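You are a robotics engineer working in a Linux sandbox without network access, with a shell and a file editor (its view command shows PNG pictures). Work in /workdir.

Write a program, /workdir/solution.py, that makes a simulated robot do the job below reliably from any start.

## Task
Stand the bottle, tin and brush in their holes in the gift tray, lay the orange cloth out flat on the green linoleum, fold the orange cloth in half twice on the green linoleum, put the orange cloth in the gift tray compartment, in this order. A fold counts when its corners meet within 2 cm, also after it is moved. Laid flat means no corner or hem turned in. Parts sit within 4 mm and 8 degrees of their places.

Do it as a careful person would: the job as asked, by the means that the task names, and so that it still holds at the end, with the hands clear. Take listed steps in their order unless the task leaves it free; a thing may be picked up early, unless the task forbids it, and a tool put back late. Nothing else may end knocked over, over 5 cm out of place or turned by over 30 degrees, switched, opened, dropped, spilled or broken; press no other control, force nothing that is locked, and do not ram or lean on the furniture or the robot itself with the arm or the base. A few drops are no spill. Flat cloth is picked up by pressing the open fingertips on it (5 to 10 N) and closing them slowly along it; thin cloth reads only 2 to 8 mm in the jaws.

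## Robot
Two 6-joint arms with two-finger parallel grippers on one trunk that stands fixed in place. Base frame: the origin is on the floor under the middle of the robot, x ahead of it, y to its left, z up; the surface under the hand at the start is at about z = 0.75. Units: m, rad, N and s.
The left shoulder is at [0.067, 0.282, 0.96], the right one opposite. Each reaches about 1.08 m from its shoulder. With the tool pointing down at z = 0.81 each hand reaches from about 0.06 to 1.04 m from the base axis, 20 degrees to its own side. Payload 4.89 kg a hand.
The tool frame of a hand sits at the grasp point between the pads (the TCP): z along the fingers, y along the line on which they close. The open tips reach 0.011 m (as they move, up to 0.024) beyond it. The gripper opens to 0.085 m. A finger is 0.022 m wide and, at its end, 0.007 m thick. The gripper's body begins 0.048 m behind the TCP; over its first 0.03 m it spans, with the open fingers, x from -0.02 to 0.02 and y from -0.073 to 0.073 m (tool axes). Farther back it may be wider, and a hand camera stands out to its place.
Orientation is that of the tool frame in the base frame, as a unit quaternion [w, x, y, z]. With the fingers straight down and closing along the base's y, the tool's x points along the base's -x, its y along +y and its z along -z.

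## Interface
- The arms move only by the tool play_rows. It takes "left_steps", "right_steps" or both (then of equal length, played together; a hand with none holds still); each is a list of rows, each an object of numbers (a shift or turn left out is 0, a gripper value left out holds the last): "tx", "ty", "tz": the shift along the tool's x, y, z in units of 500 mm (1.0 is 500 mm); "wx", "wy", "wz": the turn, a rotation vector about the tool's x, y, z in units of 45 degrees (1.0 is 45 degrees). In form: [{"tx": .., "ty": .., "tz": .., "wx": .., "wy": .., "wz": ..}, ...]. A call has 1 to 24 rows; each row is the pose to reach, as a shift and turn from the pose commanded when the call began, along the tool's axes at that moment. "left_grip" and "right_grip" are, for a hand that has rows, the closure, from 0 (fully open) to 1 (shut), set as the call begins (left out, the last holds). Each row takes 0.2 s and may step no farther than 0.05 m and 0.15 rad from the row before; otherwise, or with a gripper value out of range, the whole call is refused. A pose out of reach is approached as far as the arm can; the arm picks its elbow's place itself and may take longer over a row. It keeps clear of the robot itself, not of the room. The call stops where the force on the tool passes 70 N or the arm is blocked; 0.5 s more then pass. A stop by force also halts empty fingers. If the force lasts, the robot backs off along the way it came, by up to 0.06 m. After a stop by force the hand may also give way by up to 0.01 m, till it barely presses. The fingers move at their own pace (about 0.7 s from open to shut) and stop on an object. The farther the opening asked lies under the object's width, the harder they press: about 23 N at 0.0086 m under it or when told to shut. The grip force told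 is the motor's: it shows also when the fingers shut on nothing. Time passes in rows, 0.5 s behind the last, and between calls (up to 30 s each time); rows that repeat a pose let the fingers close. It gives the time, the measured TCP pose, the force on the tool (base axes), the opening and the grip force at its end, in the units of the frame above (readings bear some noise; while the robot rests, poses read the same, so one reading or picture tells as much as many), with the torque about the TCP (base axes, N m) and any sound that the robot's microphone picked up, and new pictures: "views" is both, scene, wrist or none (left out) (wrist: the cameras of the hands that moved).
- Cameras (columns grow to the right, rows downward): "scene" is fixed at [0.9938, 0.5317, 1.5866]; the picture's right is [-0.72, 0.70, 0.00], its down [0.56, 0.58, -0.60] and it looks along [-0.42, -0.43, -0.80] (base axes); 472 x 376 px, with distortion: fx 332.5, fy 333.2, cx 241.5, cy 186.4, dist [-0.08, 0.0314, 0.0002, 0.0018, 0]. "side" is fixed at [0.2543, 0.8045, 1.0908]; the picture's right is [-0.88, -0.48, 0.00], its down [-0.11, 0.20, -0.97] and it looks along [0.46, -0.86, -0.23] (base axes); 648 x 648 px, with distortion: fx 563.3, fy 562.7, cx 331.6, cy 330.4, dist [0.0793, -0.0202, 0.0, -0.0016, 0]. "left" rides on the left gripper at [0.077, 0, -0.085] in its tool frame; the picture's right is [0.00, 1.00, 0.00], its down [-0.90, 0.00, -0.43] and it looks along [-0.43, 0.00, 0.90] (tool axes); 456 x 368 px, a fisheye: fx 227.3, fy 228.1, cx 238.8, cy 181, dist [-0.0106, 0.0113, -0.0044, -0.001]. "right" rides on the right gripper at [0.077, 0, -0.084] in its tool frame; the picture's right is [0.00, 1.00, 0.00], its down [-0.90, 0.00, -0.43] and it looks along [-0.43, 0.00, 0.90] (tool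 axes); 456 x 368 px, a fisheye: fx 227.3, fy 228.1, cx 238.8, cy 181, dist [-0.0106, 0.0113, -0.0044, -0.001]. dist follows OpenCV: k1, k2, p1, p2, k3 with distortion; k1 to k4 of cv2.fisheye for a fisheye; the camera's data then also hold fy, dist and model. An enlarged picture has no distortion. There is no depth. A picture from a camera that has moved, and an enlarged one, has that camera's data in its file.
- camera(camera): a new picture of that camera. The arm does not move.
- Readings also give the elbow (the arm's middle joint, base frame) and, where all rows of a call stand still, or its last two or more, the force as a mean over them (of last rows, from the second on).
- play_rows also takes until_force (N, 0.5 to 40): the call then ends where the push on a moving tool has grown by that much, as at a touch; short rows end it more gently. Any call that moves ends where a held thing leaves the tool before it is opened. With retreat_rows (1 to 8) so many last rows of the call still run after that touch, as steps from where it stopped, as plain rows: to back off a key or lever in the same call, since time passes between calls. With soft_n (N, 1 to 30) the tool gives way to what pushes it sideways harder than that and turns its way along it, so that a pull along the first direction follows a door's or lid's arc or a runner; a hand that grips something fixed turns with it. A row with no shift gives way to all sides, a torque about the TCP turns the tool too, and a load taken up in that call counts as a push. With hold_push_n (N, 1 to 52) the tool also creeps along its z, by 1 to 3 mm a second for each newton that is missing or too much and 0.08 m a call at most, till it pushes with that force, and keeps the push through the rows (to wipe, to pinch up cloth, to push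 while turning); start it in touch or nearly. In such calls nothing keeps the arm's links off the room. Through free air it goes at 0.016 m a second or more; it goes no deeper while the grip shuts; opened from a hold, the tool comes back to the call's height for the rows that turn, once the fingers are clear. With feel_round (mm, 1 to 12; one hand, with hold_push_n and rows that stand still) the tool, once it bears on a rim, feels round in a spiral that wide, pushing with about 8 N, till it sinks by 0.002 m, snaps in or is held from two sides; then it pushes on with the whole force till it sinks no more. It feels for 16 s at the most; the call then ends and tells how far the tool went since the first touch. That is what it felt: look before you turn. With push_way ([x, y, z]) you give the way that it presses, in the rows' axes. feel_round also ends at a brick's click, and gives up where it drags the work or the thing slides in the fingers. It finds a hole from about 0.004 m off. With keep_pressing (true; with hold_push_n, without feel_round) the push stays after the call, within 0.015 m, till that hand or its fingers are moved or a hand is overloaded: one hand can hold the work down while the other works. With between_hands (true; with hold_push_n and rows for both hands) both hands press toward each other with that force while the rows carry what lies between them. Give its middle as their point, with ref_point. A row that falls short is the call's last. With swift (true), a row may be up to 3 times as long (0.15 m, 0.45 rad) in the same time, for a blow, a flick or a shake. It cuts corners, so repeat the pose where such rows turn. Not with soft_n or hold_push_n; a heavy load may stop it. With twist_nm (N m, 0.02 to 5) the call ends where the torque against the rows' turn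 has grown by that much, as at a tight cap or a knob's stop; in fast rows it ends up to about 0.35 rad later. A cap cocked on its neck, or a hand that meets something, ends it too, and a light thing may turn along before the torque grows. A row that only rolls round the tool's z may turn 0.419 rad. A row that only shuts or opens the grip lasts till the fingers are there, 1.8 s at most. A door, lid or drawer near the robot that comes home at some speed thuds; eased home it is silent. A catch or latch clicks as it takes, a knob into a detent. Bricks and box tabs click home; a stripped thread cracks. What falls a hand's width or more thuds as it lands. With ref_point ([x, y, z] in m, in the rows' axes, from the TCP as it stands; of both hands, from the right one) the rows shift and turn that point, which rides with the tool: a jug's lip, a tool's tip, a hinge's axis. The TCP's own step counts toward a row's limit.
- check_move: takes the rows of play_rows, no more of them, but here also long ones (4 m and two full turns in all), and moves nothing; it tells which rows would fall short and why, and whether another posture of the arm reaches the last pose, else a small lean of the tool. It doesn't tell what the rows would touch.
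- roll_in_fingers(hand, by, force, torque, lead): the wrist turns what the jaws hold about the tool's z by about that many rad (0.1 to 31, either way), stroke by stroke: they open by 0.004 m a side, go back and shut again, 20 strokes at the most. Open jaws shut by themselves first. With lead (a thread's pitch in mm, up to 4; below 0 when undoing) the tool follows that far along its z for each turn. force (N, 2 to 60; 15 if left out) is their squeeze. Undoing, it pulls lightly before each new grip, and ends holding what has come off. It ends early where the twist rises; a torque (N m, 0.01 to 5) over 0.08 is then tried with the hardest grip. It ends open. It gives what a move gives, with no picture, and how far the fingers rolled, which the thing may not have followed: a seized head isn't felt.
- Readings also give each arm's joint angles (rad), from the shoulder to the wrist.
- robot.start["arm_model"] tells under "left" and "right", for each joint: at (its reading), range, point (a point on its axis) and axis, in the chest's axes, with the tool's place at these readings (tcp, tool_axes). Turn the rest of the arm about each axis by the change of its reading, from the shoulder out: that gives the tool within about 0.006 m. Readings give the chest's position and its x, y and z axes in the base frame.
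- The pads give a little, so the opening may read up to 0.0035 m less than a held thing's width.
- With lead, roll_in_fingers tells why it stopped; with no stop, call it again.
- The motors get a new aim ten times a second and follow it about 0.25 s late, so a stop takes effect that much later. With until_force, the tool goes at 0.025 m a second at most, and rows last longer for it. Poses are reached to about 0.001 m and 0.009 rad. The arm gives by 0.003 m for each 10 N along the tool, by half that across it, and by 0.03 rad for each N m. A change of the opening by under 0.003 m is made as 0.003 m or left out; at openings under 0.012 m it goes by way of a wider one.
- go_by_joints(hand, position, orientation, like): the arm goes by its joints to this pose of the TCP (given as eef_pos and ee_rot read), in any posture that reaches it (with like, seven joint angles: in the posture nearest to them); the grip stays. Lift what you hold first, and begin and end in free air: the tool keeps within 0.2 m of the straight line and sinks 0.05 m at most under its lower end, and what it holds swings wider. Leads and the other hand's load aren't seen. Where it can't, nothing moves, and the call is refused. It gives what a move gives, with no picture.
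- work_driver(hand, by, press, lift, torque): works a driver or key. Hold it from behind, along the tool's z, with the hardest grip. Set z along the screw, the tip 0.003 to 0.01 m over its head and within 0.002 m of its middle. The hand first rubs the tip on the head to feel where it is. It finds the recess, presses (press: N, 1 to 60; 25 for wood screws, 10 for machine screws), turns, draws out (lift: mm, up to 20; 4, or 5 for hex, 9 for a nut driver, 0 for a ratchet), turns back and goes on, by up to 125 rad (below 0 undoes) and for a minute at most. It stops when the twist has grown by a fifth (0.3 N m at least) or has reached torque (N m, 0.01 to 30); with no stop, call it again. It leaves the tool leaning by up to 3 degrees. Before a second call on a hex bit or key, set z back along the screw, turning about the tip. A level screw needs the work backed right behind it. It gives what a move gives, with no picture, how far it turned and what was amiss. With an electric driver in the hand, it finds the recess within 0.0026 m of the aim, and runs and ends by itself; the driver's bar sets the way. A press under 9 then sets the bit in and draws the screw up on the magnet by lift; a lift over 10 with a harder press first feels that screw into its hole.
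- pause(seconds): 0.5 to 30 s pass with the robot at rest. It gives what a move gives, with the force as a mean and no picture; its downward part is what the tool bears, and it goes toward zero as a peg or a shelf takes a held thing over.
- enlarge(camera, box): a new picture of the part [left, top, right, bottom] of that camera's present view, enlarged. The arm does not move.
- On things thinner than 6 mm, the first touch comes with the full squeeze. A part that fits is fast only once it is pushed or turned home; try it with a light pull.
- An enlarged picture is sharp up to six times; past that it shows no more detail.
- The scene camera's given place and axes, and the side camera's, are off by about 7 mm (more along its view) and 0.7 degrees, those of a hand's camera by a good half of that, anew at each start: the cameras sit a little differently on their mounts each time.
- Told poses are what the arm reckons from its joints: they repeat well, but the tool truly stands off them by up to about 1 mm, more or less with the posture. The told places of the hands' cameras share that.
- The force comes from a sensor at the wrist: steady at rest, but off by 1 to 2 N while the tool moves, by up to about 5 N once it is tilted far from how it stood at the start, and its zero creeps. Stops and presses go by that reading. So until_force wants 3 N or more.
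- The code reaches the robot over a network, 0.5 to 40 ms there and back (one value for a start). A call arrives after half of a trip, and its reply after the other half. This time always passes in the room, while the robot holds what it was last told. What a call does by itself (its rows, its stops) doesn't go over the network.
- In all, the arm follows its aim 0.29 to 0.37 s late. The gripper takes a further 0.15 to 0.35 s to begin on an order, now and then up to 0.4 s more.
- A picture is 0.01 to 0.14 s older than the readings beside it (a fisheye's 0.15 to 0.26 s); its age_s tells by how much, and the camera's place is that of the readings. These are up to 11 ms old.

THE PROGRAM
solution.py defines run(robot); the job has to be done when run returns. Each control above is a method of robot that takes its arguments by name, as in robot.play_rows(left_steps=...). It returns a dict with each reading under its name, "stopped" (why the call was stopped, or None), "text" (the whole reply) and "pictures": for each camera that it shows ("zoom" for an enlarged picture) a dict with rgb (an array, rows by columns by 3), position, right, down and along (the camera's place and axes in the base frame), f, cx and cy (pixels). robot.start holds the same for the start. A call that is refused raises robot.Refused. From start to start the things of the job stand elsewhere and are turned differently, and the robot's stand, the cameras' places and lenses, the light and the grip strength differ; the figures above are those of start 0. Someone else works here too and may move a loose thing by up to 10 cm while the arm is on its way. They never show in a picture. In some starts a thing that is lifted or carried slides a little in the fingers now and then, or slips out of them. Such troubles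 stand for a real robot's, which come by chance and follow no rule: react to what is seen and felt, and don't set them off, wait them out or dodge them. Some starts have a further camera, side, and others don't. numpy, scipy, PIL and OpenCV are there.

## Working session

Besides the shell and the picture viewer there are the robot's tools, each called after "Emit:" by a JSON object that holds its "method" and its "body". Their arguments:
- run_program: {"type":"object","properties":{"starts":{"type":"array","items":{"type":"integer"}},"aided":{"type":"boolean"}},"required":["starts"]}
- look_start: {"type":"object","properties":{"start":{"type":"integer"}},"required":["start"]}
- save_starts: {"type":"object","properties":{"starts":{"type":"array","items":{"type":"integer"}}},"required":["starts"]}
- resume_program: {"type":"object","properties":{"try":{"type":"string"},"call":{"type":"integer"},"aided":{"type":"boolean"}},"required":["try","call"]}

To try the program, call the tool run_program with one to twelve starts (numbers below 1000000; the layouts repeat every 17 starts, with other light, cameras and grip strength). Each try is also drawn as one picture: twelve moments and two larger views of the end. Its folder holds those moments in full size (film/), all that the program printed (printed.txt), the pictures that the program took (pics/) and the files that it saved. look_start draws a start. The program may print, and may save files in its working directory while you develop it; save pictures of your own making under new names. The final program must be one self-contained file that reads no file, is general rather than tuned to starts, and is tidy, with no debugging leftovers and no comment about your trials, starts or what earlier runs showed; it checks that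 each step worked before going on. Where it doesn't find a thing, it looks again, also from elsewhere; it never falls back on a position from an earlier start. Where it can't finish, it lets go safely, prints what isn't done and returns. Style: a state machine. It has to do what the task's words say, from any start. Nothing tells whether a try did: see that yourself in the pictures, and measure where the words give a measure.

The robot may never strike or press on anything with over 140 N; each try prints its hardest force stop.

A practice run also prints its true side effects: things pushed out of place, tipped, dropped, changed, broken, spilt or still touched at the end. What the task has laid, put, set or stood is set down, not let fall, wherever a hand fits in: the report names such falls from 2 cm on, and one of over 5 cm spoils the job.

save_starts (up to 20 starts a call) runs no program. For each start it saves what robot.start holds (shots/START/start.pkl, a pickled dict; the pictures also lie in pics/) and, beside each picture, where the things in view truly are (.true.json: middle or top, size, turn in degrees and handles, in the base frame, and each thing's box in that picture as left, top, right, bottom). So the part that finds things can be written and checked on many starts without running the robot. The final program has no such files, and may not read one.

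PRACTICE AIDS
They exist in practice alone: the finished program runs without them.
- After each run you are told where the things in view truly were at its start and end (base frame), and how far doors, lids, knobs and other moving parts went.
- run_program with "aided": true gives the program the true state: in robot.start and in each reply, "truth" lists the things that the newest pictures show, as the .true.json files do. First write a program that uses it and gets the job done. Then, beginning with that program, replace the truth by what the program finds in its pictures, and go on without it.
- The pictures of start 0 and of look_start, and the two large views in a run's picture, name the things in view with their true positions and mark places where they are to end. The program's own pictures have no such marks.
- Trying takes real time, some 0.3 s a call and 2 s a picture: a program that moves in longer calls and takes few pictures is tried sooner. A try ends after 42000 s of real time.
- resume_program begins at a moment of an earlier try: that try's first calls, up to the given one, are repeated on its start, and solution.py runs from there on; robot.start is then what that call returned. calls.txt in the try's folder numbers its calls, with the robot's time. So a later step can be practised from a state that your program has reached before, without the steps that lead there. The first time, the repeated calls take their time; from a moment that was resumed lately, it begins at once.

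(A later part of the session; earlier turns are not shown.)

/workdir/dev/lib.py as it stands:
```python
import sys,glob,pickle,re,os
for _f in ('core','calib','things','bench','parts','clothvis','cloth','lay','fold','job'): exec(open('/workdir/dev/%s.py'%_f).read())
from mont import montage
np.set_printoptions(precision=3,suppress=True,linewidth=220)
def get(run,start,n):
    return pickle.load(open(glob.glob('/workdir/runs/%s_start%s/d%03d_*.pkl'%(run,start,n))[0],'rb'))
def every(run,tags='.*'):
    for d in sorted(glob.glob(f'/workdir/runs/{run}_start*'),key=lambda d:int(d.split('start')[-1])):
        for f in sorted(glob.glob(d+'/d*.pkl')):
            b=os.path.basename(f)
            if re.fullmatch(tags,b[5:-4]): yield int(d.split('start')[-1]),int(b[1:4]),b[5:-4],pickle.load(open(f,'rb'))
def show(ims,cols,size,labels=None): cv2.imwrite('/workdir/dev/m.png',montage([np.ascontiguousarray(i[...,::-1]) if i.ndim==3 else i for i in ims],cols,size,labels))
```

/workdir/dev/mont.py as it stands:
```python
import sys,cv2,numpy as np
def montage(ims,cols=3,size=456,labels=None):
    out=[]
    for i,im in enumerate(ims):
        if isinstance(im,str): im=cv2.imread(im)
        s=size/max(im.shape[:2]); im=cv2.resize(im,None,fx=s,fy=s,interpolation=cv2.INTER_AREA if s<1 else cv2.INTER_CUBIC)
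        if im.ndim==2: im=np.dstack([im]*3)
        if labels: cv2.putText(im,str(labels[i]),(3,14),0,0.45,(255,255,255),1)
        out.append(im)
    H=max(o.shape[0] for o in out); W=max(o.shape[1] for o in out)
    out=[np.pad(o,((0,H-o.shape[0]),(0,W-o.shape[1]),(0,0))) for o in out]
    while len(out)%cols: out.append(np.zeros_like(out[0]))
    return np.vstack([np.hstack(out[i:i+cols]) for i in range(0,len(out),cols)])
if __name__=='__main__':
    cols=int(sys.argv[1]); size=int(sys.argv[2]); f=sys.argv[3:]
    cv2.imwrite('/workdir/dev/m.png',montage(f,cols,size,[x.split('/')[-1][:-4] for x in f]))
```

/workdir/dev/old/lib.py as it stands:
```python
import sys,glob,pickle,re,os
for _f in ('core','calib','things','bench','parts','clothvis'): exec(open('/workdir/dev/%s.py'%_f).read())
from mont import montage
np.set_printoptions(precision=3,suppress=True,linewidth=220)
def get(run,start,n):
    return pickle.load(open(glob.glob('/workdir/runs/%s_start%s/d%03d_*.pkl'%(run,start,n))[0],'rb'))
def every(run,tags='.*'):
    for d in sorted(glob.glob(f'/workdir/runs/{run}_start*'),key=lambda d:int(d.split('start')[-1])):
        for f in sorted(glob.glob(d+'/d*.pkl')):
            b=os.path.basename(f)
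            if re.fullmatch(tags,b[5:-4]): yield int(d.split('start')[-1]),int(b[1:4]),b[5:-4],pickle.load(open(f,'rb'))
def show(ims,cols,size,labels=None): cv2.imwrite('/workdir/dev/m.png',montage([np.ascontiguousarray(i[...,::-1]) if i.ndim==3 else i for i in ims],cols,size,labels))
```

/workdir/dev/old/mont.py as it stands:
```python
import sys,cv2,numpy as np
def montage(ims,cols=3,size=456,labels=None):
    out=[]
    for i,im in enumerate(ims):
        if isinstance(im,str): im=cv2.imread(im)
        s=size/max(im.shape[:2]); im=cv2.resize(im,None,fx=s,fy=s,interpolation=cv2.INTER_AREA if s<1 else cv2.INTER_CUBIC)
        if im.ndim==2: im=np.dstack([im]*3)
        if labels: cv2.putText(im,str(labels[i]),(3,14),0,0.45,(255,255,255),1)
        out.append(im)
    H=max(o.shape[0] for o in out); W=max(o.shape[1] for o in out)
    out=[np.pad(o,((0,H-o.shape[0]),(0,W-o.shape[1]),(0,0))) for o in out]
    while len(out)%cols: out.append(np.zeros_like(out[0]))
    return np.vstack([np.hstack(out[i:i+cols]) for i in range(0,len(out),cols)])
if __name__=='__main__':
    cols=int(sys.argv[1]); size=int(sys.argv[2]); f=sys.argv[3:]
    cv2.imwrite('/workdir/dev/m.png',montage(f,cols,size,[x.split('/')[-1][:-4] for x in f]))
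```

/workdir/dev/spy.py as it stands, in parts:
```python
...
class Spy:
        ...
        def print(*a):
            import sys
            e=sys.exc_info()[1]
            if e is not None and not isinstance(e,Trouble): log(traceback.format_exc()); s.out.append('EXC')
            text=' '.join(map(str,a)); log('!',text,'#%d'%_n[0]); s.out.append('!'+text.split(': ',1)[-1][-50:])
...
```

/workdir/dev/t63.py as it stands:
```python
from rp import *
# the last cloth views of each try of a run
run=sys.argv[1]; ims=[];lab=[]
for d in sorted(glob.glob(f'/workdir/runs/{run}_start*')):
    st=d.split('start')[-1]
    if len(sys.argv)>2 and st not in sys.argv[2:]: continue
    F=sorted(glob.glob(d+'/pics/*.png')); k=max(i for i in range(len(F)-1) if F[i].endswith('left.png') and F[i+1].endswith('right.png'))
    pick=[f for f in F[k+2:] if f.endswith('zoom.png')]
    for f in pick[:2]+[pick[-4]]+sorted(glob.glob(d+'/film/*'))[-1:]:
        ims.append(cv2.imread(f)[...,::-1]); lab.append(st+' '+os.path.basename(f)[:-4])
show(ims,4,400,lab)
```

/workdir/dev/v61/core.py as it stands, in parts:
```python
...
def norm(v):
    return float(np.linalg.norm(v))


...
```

Emit:
{"method": "run_program", "body": {"starts": [155,156,157,158,159,160,161,162,163,164,165,166]}}

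```text
start 155: the program ran to its end; ended at 492 s after 323 calls; force stops 0; side effects: none; picture: runs/061_start155/film.png
truly, at the start (base frame, m): oak gift tray middle [0.832, -0.234, 0.765], turned -84.0 degrees; oil bottle middle [0.76, -0.416, 0.794], turned -124.0 degrees; beeswax tin middle [0.637, -0.14, 0.765], turned -164.0 degrees; wax brush middle [0.633, -0.312, 0.77], turned 40.0 degrees; orange cloth middle [0.782, 0.41, 0.768], its own corners [[0.669, 0.375, 0.77], [0.775, 0.418, 0.751], [0.792, 0.506, 0.751], [0.742, 0.344, 0.776]], 25% lying open; green linoleum top [0.79, 0.07, 0.75], turned -90.0 degrees; gift tray compartment top [0.865, -0.23, 0.755], turned -84.0 degrees; walnut finial middle [0.77, -0.53, 0.993], turned -90.0 degrees; chair spindle middle [0.77, -0.56, 0.904], turned -90.0 degrees; crest rail middle [0.77, -0.59, 0.968], turned -90.0 degrees; chair spindle middle [0.77, -0.59, 0.904], turned -90.0 degrees; doll chair middle [0.72, -0.59, 0.871], turned -90.0 degrees; chair spindle middle [0.77, -0.62, 0.904], turned -90.0 degrees; walnut finial middle [0.77, -0.65, 0.993], turned -90.0 degrees; scrap tray middle [0.96, -0.42, 0.765], turned -90.0 degrees
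truly, at the end (base frame, m): oak gift tray middle [0.832, -0.234, 0.765], turned -84.0 degrees; oil bottle middle [0.724, -0.175, 0.802], turned -124.0 degrees; beeswax tin middle [0.73, -0.236, 0.783], turned 127.0 degrees; wax brush middle [0.738, -0.31, 0.782], turned -84.0 degrees; orange cloth middle [0.859, -0.238, 0.759], its own corners [[0.802, -0.306, 0.772], [0.809, -0.316, 0.756], [0.804, -0.313, 0.764], [0.801, -0.306, 0.764]], 27% lying open; green linoleum top [0.79, 0.07, 0.75], turned -90.0 degrees; gift tray compartment top [0.865, -0.23, 0.755], turned -84.0 degrees; walnut finial middle [0.77, -0.53, 0.993], turned -90.0 degrees; chair spindle middle [0.77, -0.56, 0.904], turned -90.0 degrees; crest rail middle [0.77, -0.59, 0.968], turned -90.0 degrees; chair spindle middle [0.77, -0.59, 0.904], turned -90.0 degrees; doll chair middle [0.72, -0.59, 0.871], turned -90.0 degrees

start 156: the program ran to its end; ended at 417 s after 276 calls; force stops 0; side effects: none; picture: runs/061_start156/film.png
truly, at the start (base frame, m): oak gift tray middle [0.831, -0.155, 0.765], turned 76.0 degrees; oil bottle middle [0.584, -0.274, 0.794], turned -34.0 degrees; beeswax tin middle [0.6, -0.101, 0.765], turned -102.0 degrees; wax brush middle [0.573, -0.195, 0.77], turned 106.0 degrees; orange cloth middle [0.765, 0.367, 0.769], its own corners [[0.683, 0.302, 0.751], [0.753, 0.35, 0.751], [0.79, 0.477, 0.751], [0.797, 0.303, 0.751]], 22% lying open; green linoleum top [0.74, 0.12, 0.75], turned -90.0 degrees; gift tray compartment top [0.799, -0.147, 0.755], turned 76.0 degrees; walnut finial middle [0.72, -0.48, 0.993], turned -90.0 degrees; chair spindle middle [0.72, -0.51, 0.904], turned -90.0 degrees; crest rail middle [0.72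, -0.54, 0.968], turned -90.0 degrees; chair spindle middle [0.72, -0.54, 0.904], turned -90.0 degrees; doll chair middle [0.67, -0.54, 0.871], turned -90.0 degrees; chair spindle middle [0.72, -0.57, 0.904], turned -90.0 degrees; walnut finial middle [0.72, -0.6, 0.993], turned -90.0 degrees; scrap tray middle [0.91, -0.37, 0.765], turned -90.0 degrees
truly, at the end (base frame, m): oak gift tray middle [0.831, -0.161, 0.765], turned 75.0 degrees; oil bottle middle [0.91, -0.256, 0.802], turned 17.0 degrees; beeswax tin middle [0.926, -0.195, 0.783], turned -68.0 degrees; wax brush middle [0.944, -0.125, 0.782], turned -105.0 degrees; orange cloth middle [0.796, -0.155, 0.759], its own corners [[0.715, -0.199, 0.759], [0.718, -0.207, 0.757], [0.722, -0.208, 0.756], [0.72, -0.201, 0.761]], 27% lying open; green linoleum top [0.74, 0.12, 0.75], turned -90.0 degrees; gift tray compartment top [0.799, -0.153, 0.755], turned 75.0 degrees; walnut finial middle [0.72, -0.48, 0.993], turned -90.0 degrees; chair spindle middle [0.72, -0.51, 0.904], turned -90.0 degrees; crest rail middle [0.72, -0.54, 0.968], turned -90.0 degrees; chair spindle middle [0.72, -0.54, 0.904], turned -90.0 degrees; doll chair middle [0.67, -0.54, 0.871], turned -90.0 degrees

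start 157: the program ran to its end; ended at 449 s after 294 calls; force stops 0; side effects: none; picture: runs/061_start157/film.png
truly, at the start (base frame, m): oak gift tray middle [0.875, -0.195, 0.765], turned -82.0 degrees; oil bottle middle [0.646, -0.472, 0.794], turned 147.0 degrees; beeswax tin middle [0.652, -0.235, 0.765], turned -131.0 degrees; wax brush middle [0.773, -0.46, 0.77], turned -114.0 degrees; orange cloth middle [0.759, 0.273, 0.769], its own corners [[0.672, 0.238, 0.751], [0.761, 0.247, 0.751], [0.842, 0.361, 0.751], [0.748, 0.206, 0.78]], 21% lying open; green linoleum top [0.74, 0.02, 0.75], turned -90.0 degrees; gift tray compartment top [0.907, -0.191, 0.755], turned -82.0 degrees; walnut finial middle [0.72, -0.58, 0.993], turned -90.0 degrees; chair spindle middle [0.72, -0.61, 0.904], turned -90.0 degrees; crest rail middle [0.72, -0.64, 0.968], turned -90.0 degrees; chair spindle middle [0.72, -0.64, 0.904], turned -90.0 degrees; doll chair middle [0.67, -0.64, 0.871], turned -90.0 degrees
truly, at the end (base frame, m): oak gift tray middle [0.875, -0.198, 0.765], turned -82.0 degrees; oil bottle middle [0.765, -0.143, 0.802], turned 147.0 degrees; beeswax tin middle [0.775, -0.205, 0.783], turned 165.0 degrees; wax brush middle [0.785, -0.277, 0.782], turned -82.0 degrees; orange cloth middle [0.902, -0.189, 0.759], its own corners [[0.829, -0.133, 0.76], [0.828, -0.134, 0.758], [0.825, -0.133, 0.757], [0.83, -0.138, 0.765]], 26% lying open; green linoleum top [0.74, 0.02, 0.75], turned -90.0 degrees; gift tray compartment top [0.908, -0.193, 0.755], turned -82.0 degrees; walnut finial middle [0.72, -0.58, 0.993], turned -90.0 degrees; chair spindle middle [0.72, -0.61, 0.904], turned -90.0 degrees; crest rail middle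 [0.72, -0.64, 0.968], turned -90.0 degrees; chair spindle middle [0.72, -0.64, 0.904], turned -90.0 degrees; doll chair middle [0.67, -0.64, 0.871], turned -90.0 degrees

start 158: the program ran to its end; ended at 417 s after 273 calls; force stops 0; side effects: none; picture: runs/061_start158/film.png
truly, at the start (base frame, m): oak gift tray middle [0.792, -0.07, 0.765], turned 11.0 degrees; oil bottle middle [0.594, -0.118, 0.794], turned 136.0 degrees; beeswax tin middle [0.584, -0.269, 0.765], turned 3.0 degrees; wax brush middle [0.712, -0.302, 0.77], turned -20.0 degrees; orange cloth middle [0.79, 0.388, 0.766], its own corners [[0.717, 0.331, 0.751], [0.774, 0.371, 0.751], [0.842, 0.497, 0.751], [0.842, 0.312, 0.751]], 28% lying open; green linoleum top [0.74, 0.12, 0.75], turned -90.0 degrees; gift tray compartment top [0.786, -0.038, 0.755], turned 11.0 degrees; walnut finial middle [0.72, -0.48, 0.993], turned -90.0 degrees; chair spindle middle [0.72, -0.51, 0.904], turned -90.0 degrees; crest rail middle [0.72, -0.54, 0.968], turned -90.0 degrees; chair spindle middle [0.72, -0.54, 0.904], turned -90.0 degrees; chair spindle middle [0.72, -0.57, 0.904], turned -90.0 degrees; walnut finial middle [0.72, -0.6, 0.993], turned -90.0 degrees; doll chair middle [0.67, -0.54, 0.871], turned -90.0 degrees; scrap tray middle [0.91, -0.37, 0.765], turned -90.0 degrees
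truly, at the end (base frame, m): oak gift tray middle [0.789, -0.069, 0.765], turned 11.0 degrees; oil bottle middle [0.739, -0.182, 0.802], turned 141.0 degrees; beeswax tin middle [0.801, -0.171, 0.783], turned 4.0 degrees; wax brush middle [0.871, -0.156, 0.782], turned 11.0 degrees; orange cloth middle [0.781, -0.033, 0.759], its own corners [[0.707, 0.02, 0.759], [0.701, 0.015, 0.758], [0.7, 0.013, 0.757], [0.706, 0.015, 0.76]], 27% lying open; green linoleum top [0.74, 0.12, 0.75], turned -90.0 degrees; gift tray compartment top [0.783, -0.037, 0.755], turned 11.0 degrees; walnut finial middle [0.72, -0.48, 0.993], turned -90.0 degrees; chair spindle middle [0.72, -0.51, 0.904], turned -90.0 degrees; crest rail middle [0.72, -0.54, 0.968], turned -90.0 degrees; chair spindle middle [0.72, -0.54, 0.904], turned -90.0 degrees; doll chair middle [0.67, -0.54, 0.871], turned -90.0 degrees

start 159: the program ran to its end; ended at 454 s after 276 calls; force stops 0; side effects: none; picture: runs/061_start159/film.png
truly, at the start (base frame, m): oak gift tray middle [0.881, -0.116, 0.765], turned -87.0 degrees; oil bottle middle [0.622, -0.321, 0.794], turned -168.0 degrees; beeswax tin middle [0.667, -0.159, 0.765], turned 9.0 degrees; wax brush middle [0.598, -0.24, 0.77], turned 80.0 degrees; orange cloth middle [0.73, 0.358, 0.766], its own corners [[0.649, 0.317, 0.751], [0.72, 0.345, 0.751], [0.816, 0.448, 0.751], [0.727, 0.291, 0.765]], 22% lying open; green linoleum top [0.74, 0.12, 0.75], turned -90.0 degrees; gift tray compartment top [0.914, -0.114, 0.755], turned -87.0 degrees; walnut finial middle [0.72, -0.48, 0.993], turned -90.0 degrees; chair spindle middle [0.72, -0.51, 0.904], turned -90.0 degrees; crest rail middle [0.72, -0.54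, 0.968], turned -90.0 degrees; chair spindle middle [0.72, -0.54, 0.904], turned -90.0 degrees; doll chair middle [0.67, -0.54, 0.871], turned -90.0 degrees; chair spindle middle [0.72, -0.57, 0.904], turned -90.0 degrees; walnut finial middle [0.72, -0.6, 0.993], turned -90.0 degrees
truly, at the end (base frame, m): oak gift tray middle [0.87, -0.119, 0.765], turned -87.0 degrees; oil bottle middle [0.764, -0.055, 0.802], turned -133.0 degrees; beeswax tin middle [0.769, -0.117, 0.783], turned 78.0 degrees; wax brush middle [0.773, -0.19, 0.782], turned -87.0 degrees; orange cloth middle [0.897, -0.111, 0.759], its own corners [[0.829, -0.048, 0.759], [0.824, -0.053, 0.76], [0.824, -0.054, 0.758], [0.829, -0.052, 0.764]], 27% lying open; green linoleum top [0.74, 0.12, 0.75], turned -90.0 degrees; gift tray compartment top [0.903, -0.117, 0.755], turned -87.0 degrees; walnut finial middle [0.72, -0.48, 0.993], turned -90.0 degrees; chair spindle middle [0.72, -0.51, 0.904], turned -90.0 degrees; crest rail middle [0.72, -0.54, 0.968], turned -90.0 degrees; chair spindle middle [0.72, -0.54, 0.904], turned -90.0 degrees; doll chair middle [0.67, -0.54, 0.871], turned -90.0 degrees

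start 160: the program ran to its end; ended at 675 s after 411 calls; force stops 0; side effects: none; picture: runs/061_start160/film.png
truly, at the start (base frame, m): oak gift tray middle [0.848, -0.09, 0.765], turned -27.0 degrees; oil bottle middle [0.595, -0.316, 0.794], turned -176.0 degrees; beeswax tin middle [0.641, -0.081, 0.765], turned -88.0 degrees; wax brush middle [0.591, -0.161, 0.77], turned 24.0 degrees; orange cloth middle [0.714, 0.407, 0.765], its own corners [[0.634, 0.353, 0.751], [0.7, 0.383, 0.751], [0.766, 0.515, 0.751], [0.757, 0.328, 0.751]], 29% lying open; green linoleum top [0.74, 0.12, 0.75], turned -90.0 degrees; gift tray compartment top [0.863, -0.061, 0.755], turned -27.0 degrees; walnut finial middle [0.72, -0.48, 0.993], turned -90.0 degrees; chair spindle middle [0.72, -0.51, 0.904], turned -90.0 degrees; crest rail middle [0.72, -0.54, 0.968], turned -90.0 degrees; chair spindle middle [0.72, -0.54, 0.904], turned -90.0 degrees; doll chair middle [0.67, -0.54, 0.871], turned -90.0 degrees
truly, at the end (base frame, m): oak gift tray middle [0.84, -0.093, 0.765], turned -26.0 degrees; oil bottle middle [0.732, -0.153, 0.802], turned -178.0 degrees; beeswax tin middle [0.787, -0.18, 0.783], turned -101.0 degrees; wax brush middle [0.852, -0.213, 0.782], turned -26.0 degrees; orange cloth middle [0.852, -0.072, 0.759], its own corners [[0.888, -0.155, 0.764], [0.893, -0.158, 0.756], [0.891, -0.157, 0.758], [0.885, -0.156, 0.759]], 27% lying open; green linoleum top [0.74, 0.12, 0.75], turned -90.0 degrees; gift tray compartment top [0.854, -0.063, 0.755], turned -26.0 degrees; walnut finial middle [0.72, -0.48, 0.993], turned -90.0 degrees; chair spindle middle [0.72, -0.51, 0.904], turned -90.0 degrees; crest rail middle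 [0.72, -0.54, 0.968], turned -90.0 degrees; chair spindle middle [0.72, -0.54, 0.904], turned -90.0 degrees; doll chair middle [0.67, -0.54, 0.871], turned -90.0 degrees
Trouble with standing the parts in their holes: the brush has been moved.

start 161: the program ran to its end; ended at 590 s after 361 calls; force stops 0; side effects: none; picture: runs/061_start161/film.png
truly, at the start (base frame, m): oak gift tray middle [0.888, -0.154, 0.765], turned -15.0 degrees; oil bottle middle [0.643, -0.45, 0.794], turned -145.0 degrees; beeswax tin middle [0.671, -0.2, 0.765], turned -76.0 degrees; wax brush middle [0.644, -0.341, 0.77], turned -110.0 degrees; orange cloth middle [0.776, 0.315, 0.77], its own corners [[0.716, 0.225, 0.751], [0.781, 0.307, 0.751], [0.761, 0.418, 0.751], [0.783, 0.26, 0.79]], 19% lying open; green linoleum top [0.74, 0.02, 0.75], turned -90.0 degrees; gift tray compartment top [0.897, -0.122, 0.755], turned -15.0 degrees; walnut finial middle [0.72, -0.58, 0.993], turned -90.0 degrees; chair spindle middle [0.72, -0.61, 0.904], turned -90.0 degrees; crest rail middle [0.72, -0.64, 0.968], turned -90.0 degrees; chair spindle middle [0.72, -0.64, 0.904], turned -90.0 degrees; doll chair middle [0.67, -0.64, 0.871], turned -90.0 degrees; chair spindle middle [0.72, -0.67, 0.904], turned -90.0 degrees; walnut finial middle [0.72, -0.7, 0.993], turned -90.0 degrees
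truly, at the end (base frame, m): oak gift tray middle [0.889, -0.154, 0.765], turned -16.0 degrees; oil bottle middle [0.795, -0.233, 0.802], turned -146.0 degrees; beeswax tin middle [0.855, -0.249, 0.783], turned -78.0 degrees; wax brush middle [0.925, -0.27, 0.782], turned 164.0 degrees; orange cloth middle [0.892, -0.125, 0.759], its own corners [[0.814, -0.168, 0.764], [0.814, -0.174, 0.766], [0.816, -0.181, 0.759], [0.826, -0.162, 0.77]], 27% lying open; green linoleum top [0.74, 0.02, 0.75], turned -90.0 degrees; gift tray compartment top [0.898, -0.122, 0.755], turned -16.0 degrees; walnut finial middle [0.72, -0.58, 0.993], turned -90.0 degrees; chair spindle middle [0.72, -0.61, 0.904], turned -90.0 degrees; crest rail middle [0.72, -0.64, 0.968], turned -90.0 degrees; chair spindle middle [0.72, -0.64, 0.904], turned -90.0 degrees; doll chair middle [0.67, -0.64, 0.871], turned -90.0 degrees

start 162: the program ran to its end; ended at 431 s after 276 calls; force stops 0; side effects: none; picture: runs/061_start162/film.png
truly, at the start (base frame, m): oak gift tray middle [0.875, -0.2, 0.765], turned -110.0 degrees; oil bottle middle [0.61, -0.365, 0.794], turned -140.0 degrees; beeswax tin middle [0.619, -0.485, 0.765], turned 117.0 degrees; wax brush middle [0.662, -0.21, 0.77], turned 81.0 degrees; orange cloth middle [0.804, 0.293, 0.766], its own corners [[0.739, 0.235, 0.751], [0.8, 0.278, 0.751], [0.852, 0.399, 0.751], [0.827, 0.224, 0.751]], 27% lying open; green linoleum top [0.74, 0.02, 0.75], turned -90.0 degrees; gift tray compartment top [0.906, -0.211, 0.755], turned -110.0 degrees; walnut finial middle [0.72, -0.58, 0.993], turned -90.0 degrees; chair spindle middle [0.72, -0.61, 0.904], turned -90.0 degrees; crest rail middle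 [0.72, -0.64, 0.968], turned -90.0 degrees; chair spindle middle [0.72, -0.64, 0.904], turned -90.0 degrees; doll chair middle [0.67, -0.64, 0.871], turned -90.0 degrees; chair spindle middle [0.72, -0.67, 0.904], turned -90.0 degrees; walnut finial middle [0.72, -0.7, 0.993], turned -90.0 degrees
truly, at the end (base frame, m): oak gift tray middle [0.875, -0.199, 0.765], turned -109.0 degrees; oil bottle middle [0.804, -0.1, 0.802], turned -142.0 degrees; beeswax tin middle [0.783, -0.159, 0.783], turned -139.0 degrees; wax brush middle [0.759, -0.228, 0.782], turned 71.0 degrees; orange cloth middle [0.907, -0.202, 0.759], its own corners [[0.868, -0.122, 0.759], [0.861, -0.12, 0.758], [0.862, -0.122, 0.756], [0.867, -0.124, 0.761]], 27% lying open; green linoleum top [0.74, 0.02, 0.75], turned -90.0 degrees; gift tray compartment top [0.907, -0.21, 0.755], turned -109.0 degrees; walnut finial middle [0.72, -0.58, 0.993], turned -90.0 degrees; chair spindle middle [0.72, -0.61, 0.904], turned -90.0 degrees; crest rail middle [0.72, -0.64, 0.968], turned -90.0 degrees; chair spindle middle [0.72, -0.64, 0.904], turned -90.0 degrees; doll chair middle [0.67, -0.64, 0.871], turned -90.0 degrees

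start 163: the program ran to its end; ended at 491 s after 316 calls; force stops 0; side effects: none; picture: runs/061_start163/film.png
truly, at the start (base frame, m): oak gift tray middle [0.928, -0.272, 0.765], turned 85.0 degrees; oil bottle middle [0.668, -0.3, 0.794], turned 21.0 degrees; beeswax tin middle [0.588, -0.235, 0.765], turned 117.0 degrees; wax brush middle [0.592, -0.416, 0.77], turned -65.0 degrees; orange cloth middle [0.718, 0.369, 0.764], its own corners [[0.65, 0.311, 0.751], [0.703, 0.354, 0.751], [0.764, 0.477, 0.751], [0.757, 0.299, 0.751]], 28% lying open; green linoleum top [0.74, 0.02, 0.75], turned -90.0 degrees; gift tray compartment top [0.895, -0.269, 0.755], turned 85.0 degrees; walnut finial middle [0.72, -0.58, 0.993], turned -90.0 degrees; chair spindle middle [0.72, -0.61, 0.904], turned -90.0 degrees; crest rail middle [0.72, -0.64, 0.968], turned -90.0 degrees; chair spindle middle [0.72, -0.64, 0.904], turned -90.0 degrees; doll chair middle [0.67, -0.64, 0.871], turned -90.0 degrees
truly, at the end (base frame, m): oak gift tray middle [0.928, -0.273, 0.765], turned 84.0 degrees; oil bottle middle [1.02, -0.353, 0.802], turned 22.0 degrees; beeswax tin middle [1.026, -0.292, 0.783], turned -122.0 degrees; wax brush middle [1.034, -0.22, 0.782], turned 84.0 degrees; orange cloth middle [0.892, -0.27, 0.759], its own corners [[0.821, -0.33, 0.758], [0.823, -0.332, 0.757], [0.824, -0.334, 0.756], [0.825, -0.327, 0.76]], 26% lying open; green linoleum top [0.74, 0.02, 0.75], turned -90.0 degrees; gift tray compartment top [0.895, -0.27, 0.755], turned 84.0 degrees; walnut finial middle [0.72, -0.58, 0.993], turned -90.0 degrees; chair spindle middle [0.72, -0.61, 0.904], turned -90.0 degrees; crest rail middle [0.72, -0.64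, 0.968], turned -90.0 degrees; chair spindle middle [0.72, -0.64, 0.904], turned -90.0 degrees; doll chair middle [0.67, -0.64, 0.871], turned -90.0 degrees
Trouble with standing the parts in their holes: a move was stopped: stopped in row 11 (right hand): the held thing left the tool; the commanded pose is now the measured one.

start 164: the program ran to its end; ended at 557 s after 350 calls; force stops 0; side effects: none; picture: runs/061_start164/film.png
truly, at the start (base frame, m): oak gift tray middle [0.821, -0.21, 0.765], turned 11.0 degrees; oil bottle middle [0.614, -0.441, 0.794], turned -101.0 degrees; beeswax tin middle [0.581, -0.224, 0.765], turned -125.0 degrees; wax brush middle [0.648, -0.333, 0.77], turned 178.0 degrees; orange cloth middle [0.68, 0.31, 0.766], its own corners [[0.617, 0.234, 0.751], [0.677, 0.29, 0.751], [0.69, 0.426, 0.751], [0.699, 0.245, 0.752]], 21% lying open; green linoleum top [0.74, 0.02, 0.75], turned -90.0 degrees; gift tray compartment top [0.814, -0.177, 0.755], turned 11.0 degrees; walnut finial middle [0.72, -0.58, 0.993], turned -90.0 degrees; chair spindle middle [0.72, -0.61, 0.904], turned -90.0 degrees; crest rail middle [0.72, -0.64, 0.968], turned -90.0 degrees; chair spindle middle [0.72, -0.64, 0.904], turned -90.0 degrees; doll chair middle [0.67, -0.64, 0.871], turned -90.0 degrees; chair spindle middle [0.72, -0.67, 0.904], turned -90.0 degrees; walnut finial middle [0.72, -0.7, 0.993], turned -90.0 degrees
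truly, at the end (base frame, m): oak gift tray middle [0.821, -0.209, 0.765], turned 11.0 degrees; oil bottle middle [0.771, -0.322, 0.802], turned -100.0 degrees; beeswax tin middle [0.832, -0.31, 0.783], turned -123.0 degrees; wax brush middle [0.903, -0.297, 0.782], turned -169.0 degrees; orange cloth middle [0.815, -0.175, 0.759], its own corners [[0.738, -0.123, 0.759], [0.736, -0.124, 0.758], [0.736, -0.125, 0.756], [0.738, -0.126, 0.761]], 26% lying open; green linoleum top [0.74, 0.02, 0.75], turned -90.0 degrees; gift tray compartment top [0.815, -0.177, 0.755], turned 11.0 degrees; walnut finial middle [0.72, -0.58, 0.993], turned -90.0 degrees; chair spindle middle [0.72, -0.61, 0.904], turned -90.0 degrees; crest rail middle [0.72, -0.64, 0.968], turned -90.0 degrees; chair spindle middle [0.72, -0.64, 0.904], turned -90.0 degrees; doll chair middle [0.67, -0.64, 0.871], turned -90.0 degrees

start 165: the program ran to its end; ended at 1137 s after 692 calls; force stops 0; side effects: none; picture: runs/061_start165/film.png
truly, at the start (base frame, m): oak gift tray middle [0.87, -0.138, 0.765], turned -101.0 degrees; oil bottle middle [0.653, -0.317, 0.794], turned -25.0 degrees; beeswax tin middle [0.659, -0.147, 0.765], turned -86.0 degrees; wax brush middle [0.657, -0.219, 0.77], turned -157.0 degrees; orange cloth middle [0.84, 0.368, 0.769], its own corners [[0.75, 0.315, 0.751], [0.842, 0.351, 0.751], [0.905, 0.47, 0.751], [0.821, 0.31, 0.777]], 21% lying open; green linoleum top [0.79, 0.07, 0.75], turned -90.0 degrees; gift tray compartment top [0.902, -0.144, 0.755], turned -101.0 degrees; walnut finial middle [0.77, -0.53, 0.993], turned -90.0 degrees; chair spindle middle [0.77, -0.56, 0.904], turned -90.0 degrees; crest rail middle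 [0.77, -0.59, 0.968], turned -90.0 degrees; chair spindle middle [0.77, -0.59, 0.904], turned -90.0 degrees; doll chair middle [0.72, -0.59, 0.871], turned -90.0 degrees; chair spindle middle [0.77, -0.62, 0.904], turned -90.0 degrees; walnut finial middle [0.77, -0.65, 0.993], turned -90.0 degrees; scrap tray middle [0.96, -0.42, 0.765], turned -90.0 degrees
truly, at the end (base frame, m): oak gift tray middle [0.87, -0.137, 0.765], turned -101.0 degrees; oil bottle middle [0.783, -0.05, 0.802], turned -28.0 degrees; beeswax tin middle [0.772, -0.111, 0.783], turned 34.0 degrees; wax brush middle [0.759, -0.183, 0.782], turned -101.0 degrees; orange cloth middle [0.899, -0.141, 0.76], its own corners [[0.84, -0.067, 0.756], [0.853, -0.072, 0.777], [0.85, -0.065, 0.765], [0.843, -0.069, 0.758]], 26% lying open; green linoleum top [0.79, 0.07, 0.75], turned -90.0 degrees; gift tray compartment top [0.902, -0.143, 0.755], turned -101.0 degrees; walnut finial middle [0.77, -0.53, 0.993], turned -90.0 degrees; chair spindle middle [0.77, -0.56, 0.904], turned -90.0 degrees; crest rail middle [0.77, -0.59, 0.968], turned -90.0 degrees; chair spindle middle [0.77, -0.59, 0.904], turned -90.0 degrees; doll chair middle [0.72, -0.59, 0.871], turned -90.0 degrees
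Trouble with laying the cloth out flat: there is no room to pinch the cloth.
Trouble with laying the cloth out flat: there is no room to pinch the cloth.

start 166: the program ran to its end; ended at 334 s after 225 calls; force stops 0; side effects: none; picture: runs/061_start166/film.png
truly, at the start (base frame, m): oak gift tray middle [0.794, -0.244, 0.765], turned -91.0 degrees; oil bottle middle [0.757, -0.438, 0.794], turned -146.0 degrees; beeswax tin middle [0.574, -0.132, 0.765], turned -35.0 degrees; wax brush middle [0.591, -0.288, 0.77], turned 44.0 degrees; orange cloth middle [0.684, 0.36, 0.768], its own corners [[0.574, 0.337, 0.754], [0.667, 0.346, 0.751], [0.762, 0.458, 0.751], [0.678, 0.297, 0.763]], 24% lying open; green linoleum top [0.74, 0.07, 0.75], turned -90.0 degrees; gift tray compartment top [0.827, -0.245, 0.755], turned -91.0 degrees; walnut finial middle [0.72, -0.53, 0.993], turned -90.0 degrees; chair spindle middle [0.72, -0.56, 0.904], turned -90.0 degrees; crest rail middle [0.72, -0.59, 0.968], turned -90.0 degrees; chair spindle middle [0.72, -0.59, 0.904], turned -90.0 degrees; doll chair middle [0.67, -0.59, 0.871], turned -90.0 degrees; chair spindle middle [0.72, -0.62, 0.904], turned -90.0 degrees; walnut finial middle [0.72, -0.65, 0.993], turned -90.0 degrees; scrap tray middle [0.91, -0.42, 0.765], turned -90.0 degrees
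truly, at the end (base frame, m): oak gift tray middle [0.794, -0.244, 0.765], turned -91.0 degrees; oil bottle middle [0.693, -0.173, 0.802], turned -95.0 degrees; beeswax tin middle [0.693, -0.234, 0.783], turned 34.0 degrees; wax brush middle [0.692, -0.307, 0.782], turned 89.0 degrees; orange cloth middle [0.817, -0.251, 0.759], its own corners [[0.749, -0.31, 0.759], [0.754, -0.317, 0.759], [0.752, -0.319, 0.758], [0.754, -0.311, 0.763]], 27% lying open; green linoleum top [0.74, 0.07, 0.75], turned -90.0 degrees; gift tray compartment top [0.827, -0.245, 0.755], turned -91.0 degrees; walnut finial middle [0.72, -0.53, 0.993], turned -90.0 degrees; chair spindle middle [0.72, -0.56, 0.904], turned -90.0 degrees; crest rail middle [0.72, -0.59, 0.968], turned -90.0 degrees; chair spindle middle [0.72, -0.59, 0.904], turned -90.0 degrees; doll chair middle [0.67, -0.59, 0.871], turned -90.0 degrees
```

```bash
cd /workdir/dev; export PYTHONPATH=$PYTHONPATH:/workdir/dev:/workdir; cat > s61.txt <<'E'
155:[[0.802, -0.306, 0.772], [0.809, -0.316, 0.756], [0.804, -0.313, 0.764], [0.801, -0.306, 0.764]]
156:[[0.715, -0.199, 0.759], [0.718, -0.207, 0.757], [0.722, -0.208, 0.756], [0.72, -0.201, 0.761]]
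157:[[0.829, -0.133, 0.76], [0.828, -0.134, 0.758], [0.825, -0.133, 0.757], [0.83, -0.138, 0.765]]
158:[[0.707, 0.02, 0.759], [0.701, 0.015, 0.758], [0.7, 0.013, 0.757], [0.706, 0.015, 0.76]]
159:[[0.829, -0.048, 0.759], [0.824, -0.053, 0.76], [0.824, -0.054, 0.758], [0.829, -0.052, 0.764]]
160:[[0.888, -0.155, 0.764], [0.893, -0.158, 0.756], [0.891, -0.157, 0.758], [0.885, -0.156, 0.759]]
161:[[0.814, -0.168, 0.764], [0.814, -0.174, 0.766], [0.816, -0.181, 0.759], [0.826, -0.162, 0.77]]
162:[[0.868, -0.122, 0.759], [0.861, -0.12, 0.758], [0.862, -0.122, 0.756], [0.867, -0.124, 0.761]]
163:[[0.821, -0.33, 0.758], [0.823, -0.332, 0.757], [0.824, -0.334, 0.756], [0.825, -0.327, 0.76]]
164:[[0.738, -0.123, 0.759], [0.736, -0.124, 0.758], [0.736, -0.125, 0.756], [0.738, -0.126, 0.761]]
165:[[0.84, -0.067, 0.756], [0.853, -0.072, 0.777], [0.85, -0.065, 0.765], [0.843, -0.069, 0.758]]
166:[[0.749, -0.31, 0.759], [0.754, -0.317, 0.759], [0.752, -0.319, 0.758], [0.754, -0.311, 0.763]]
E
cat spread.py; python3 spread.py < s61.txt; python3 - <<'E'
import numpy as np
for l in open('s61.txt'):
    s,c=l.split(':'); c=np.array(eval(c)); d=np.linalg.norm(c[:,None]-c,axis=2)*1e3; h=np.linalg.norm((c[:,None]-c)[...,:2],axis=2)*1e3
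    print(s,'3D %.1f  flat %.1f'%(d.max(),h.max()),'pairs',[round(d[i,j]) for i,j in((0,1),(1,2),(2,3),(3,0),(0,2),(1,3))])
E
python3 t63.py 061 155 161 165; for s in 155 161 165; do ls ../runs/061_start$s/pics/*.png | xargs -n1 basename | tr '\n' ' '; echo; done
```

```text
import sys,re,numpy as np
# spread.py: paste lines "start: [[..]]" on stdin
for l in sys.stdin:
    if ':' not in l: continue
    k,c=l.split(':'); c=np.array(eval(c)); d=c[:,None]-c; print(k,'3D %.1f level %.1f'%(np.linalg.norm(d,axis=2).max()*1e3,np.linalg.norm(d[...,:2],axis=2).max()*1e3),end='; ')
155 3D 20.1 level 12.8; 156 3D 11.8 level 11.4; 157 3D 10.7 level 7.1; 158 3D 10.1 level 9.9; 159 3D 8.1 level 7.8; 160 3D 9.9 level 8.2; 161 3D 24.1 level 21.5; 162 3D 7.8 level 7.3; 163 3D 8.1 level 7.1; 164 3D 5.5 level 3.0; 165 3D 25.2 level 13.9; 166 3D 9.6 level 9.5; 155 3D 20.1  flat 12.8 pairs [20, 10, 8, 8, 11, 15]
156 3D 11.8  flat 11.4 pairs [9, 4, 9, 6, 12, 7]
157 3D 10.7  flat 7.1 pairs [2, 3, 11, 7, 5, 8]
158 3D 10.1  flat 9.9 pairs [8, 2, 7, 5, 10, 5]
159 3D 8.1  flat 7.8 pairs [7, 2, 8, 6, 8, 6]
160 3D 9.9  flat 8.2 pairs [10, 3, 6, 6, 7, 9]
161 3D 24.1  flat 21.5 pairs [6, 10, 24, 15, 14, 17]
162 3D 7.8  flat 7.3 pairs [7, 3, 7, 3, 7, 8]
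163 3D 8.1  flat 7.1 pairs [3, 2, 8, 5, 5, 6]
164 3D 5.5  flat 3.0 pairs [2, 2, 5, 4, 4, 4]
165 3D 25.2  flat 13.9 pairs [25, 14, 11, 4, 14, 22]
166 3D 9.6  flat 9.5 pairs [9, 3, 10, 6, 10, 7]
000_left.png 000_right.png 000_scene.png 000_side.png 001_scene.png 002_left.png 003_right.png 005_left.png 006_zoom.png 007_right.png 008_zoom.png 010_left.png 012_zoom.png 013_right.png 014_zoom.png 016_left.png 017_zoom.png 018_right.png 019_zoom.png 022_zoom.png 024_right.png 027_zoom.png 029_right.png 034_right.png 041_right.png 043_zoom.png 046_right.png 048_zoom.png 050_right.png 056_right.png 062_right.png 064_zoom.png 066_right.png 069_zoom.png 071_right.png 076_right.png 082_right.png 085_zoom.png 087_right.png 090_zoom.png 102_zoom.png 130_zoom.png 159_zoom.png 161_zoom.png 170_zoom.png 196_zoom.png 198_zoom.png 207_zoom.png 218_zoom.png 229_zoom.png 245_zoom.png 253_zoom.png 262_zoom.png 270_left.png 271_right.png 277_zoom.png 286_zoom.png 294_zoom.png 303_zoom.png 310_left.png 311_right.png 318_zoom.png 326_zoom.png 334_right.png 351_right.png 353_zoom.png 355_right.png 357_zoom.png 359_right.png 361_zoom.png 363_right.png 365_zoom.png 
000_left.png 000_right.png 000_scene.png 000_side.png 001_scene.png 002_left.png 003_right.png 005_left.png 006_zoom.png 007_right.png 008_zoom.png 010_left.png 011_zoom.png 012_right.png 014_zoom.png 016_left.png 017_zoom.png 018_right.png 019_zoom.png 022_zoom.png 024_right.png 027_zoom.png 029_right.png 034_right.png 041_right.png 043_zoom.png 045_right.png 048_zoom.png 050_right.png 056_right.png 062_right.png 064_zoom.png 066_right.png 069_zoom.png 071_right.png 076_right.png 083_right.png 085_zoom.png 088_right.png 090_right.png 100_right.png 103_zoom.png 115_zoom.png 143_zoom.png 169_zoom.png 197_zoom.png 199_zoom.png 207_zoom.png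 218_zoom.png 229_zoom.png 240_zoom.png 251_zoom.png 260_zoom.png 267_zoom.png 278_zoom.png 287_zoom.png 295_zoom.png 302_left.png 303_right.png 310_zoom.png 317_zoom.png 325_zoom.png 334_zoom.png 341_left.png 342_right.png 349_zoom.png 357_zoom.png 365_right.png 367_right.png 376_right.png 393_right.png 395_zoom.png 397_right.png 399_zoom.png 401_right.png 403_zoom.png 405_right.png 408_zoom.png 
000_left.png 000_right.png 000_scene.png 000_side.png 001_scene.png 002_left.png 003_right.png 005_left.png 006_zoom.png 007_right.png 008_zoom.png 011_left.png 012_zoom.png 013_right.png 014_zoom.png 016_left.png 017_zoom.png 018_right.png 019_zoom.png 022_zoom.png 024_right.png 026_zoom.png 029_right.png 035_right.png 041_right.png 043_zoom.png 045_right.png 048_zoom.png 050_right.png 055_right.png 061_right.png 063_zoom.png 066_right.png 068_zoom.png 070_right.png 075_right.png 081_right.png 084_zoom.png 086_right.png 089_right.png 099_right.png 101_zoom.png 111_zoom.png 139_zoom.png 151_zoom.png 160_zoom.png 169_zoom.png 181_zoom.png 183_zoom.png 192_zoom.png 204_zoom.png 219_zoom.png 221_zoom.png 246_zoom.png 255_zoom.png 268_zoom.png 276_zoom.png 285_zoom.png 298_zoom.png 306_zoom.png 315_zoom.png 330_zoom.png 355_zoom.png 379_zoom.png 389_zoom.png 413_zoom.png 422_zoom.png 432_zoom.png 434_zoom.png 443_zoom.png 452_zoom.png 463_zoom.png 474_zoom.png 476_zoom.png 485_zoom.png 495_zoom.png 497_zoom.png 521_zoom.png 532_zoom.png 541_zoom.png 551_zoom.png 563_zoom.png 573_zoom.png 582_zoom.png 591_zoom.png 601_zoom.png 610_zoom.png 620_zoom.png 622_zoom.png 631_zoom.png 640_zoom.png 648_zoom.png 655_left.png 656_right.png 662_zoom.png 671_zoom.png 679_zoom.png 686_left.png 687_right.png 693_zoom.png 702_zoom.png 709_right.png 711_right.png 719_right.png 736_right.png 738_zoom.png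 740_right.png 742_zoom.png 744_right.png 746_zoom.png 748_right.png 750_zoom.png 
```

```bash
cd /workdir/dev; export PYTHONPATH=$PYTHONPATH:/workdir/dev:/workdir
cat > t67.py <<'E'
from lib import *
run=sys.argv[1]; ims=[];lab=[]
for a in sys.argv[2:]:
    st,ns=a.split(':')
    for n in ns.split(','):
        f=glob.glob(f'/workdir/runs/{run}_start{st}/pics/{int(n):03d}_*.png')[0]; ims.append(cv2.imread(f)[...,::-1]); lab.append(st+' '+n)
show(ims,4,480,lab)
E
python3 t67.py 061 161:251,260,267,278,287,295,310,317,325,334,349,357,365,367,376,395
```

```text
(no output)
```

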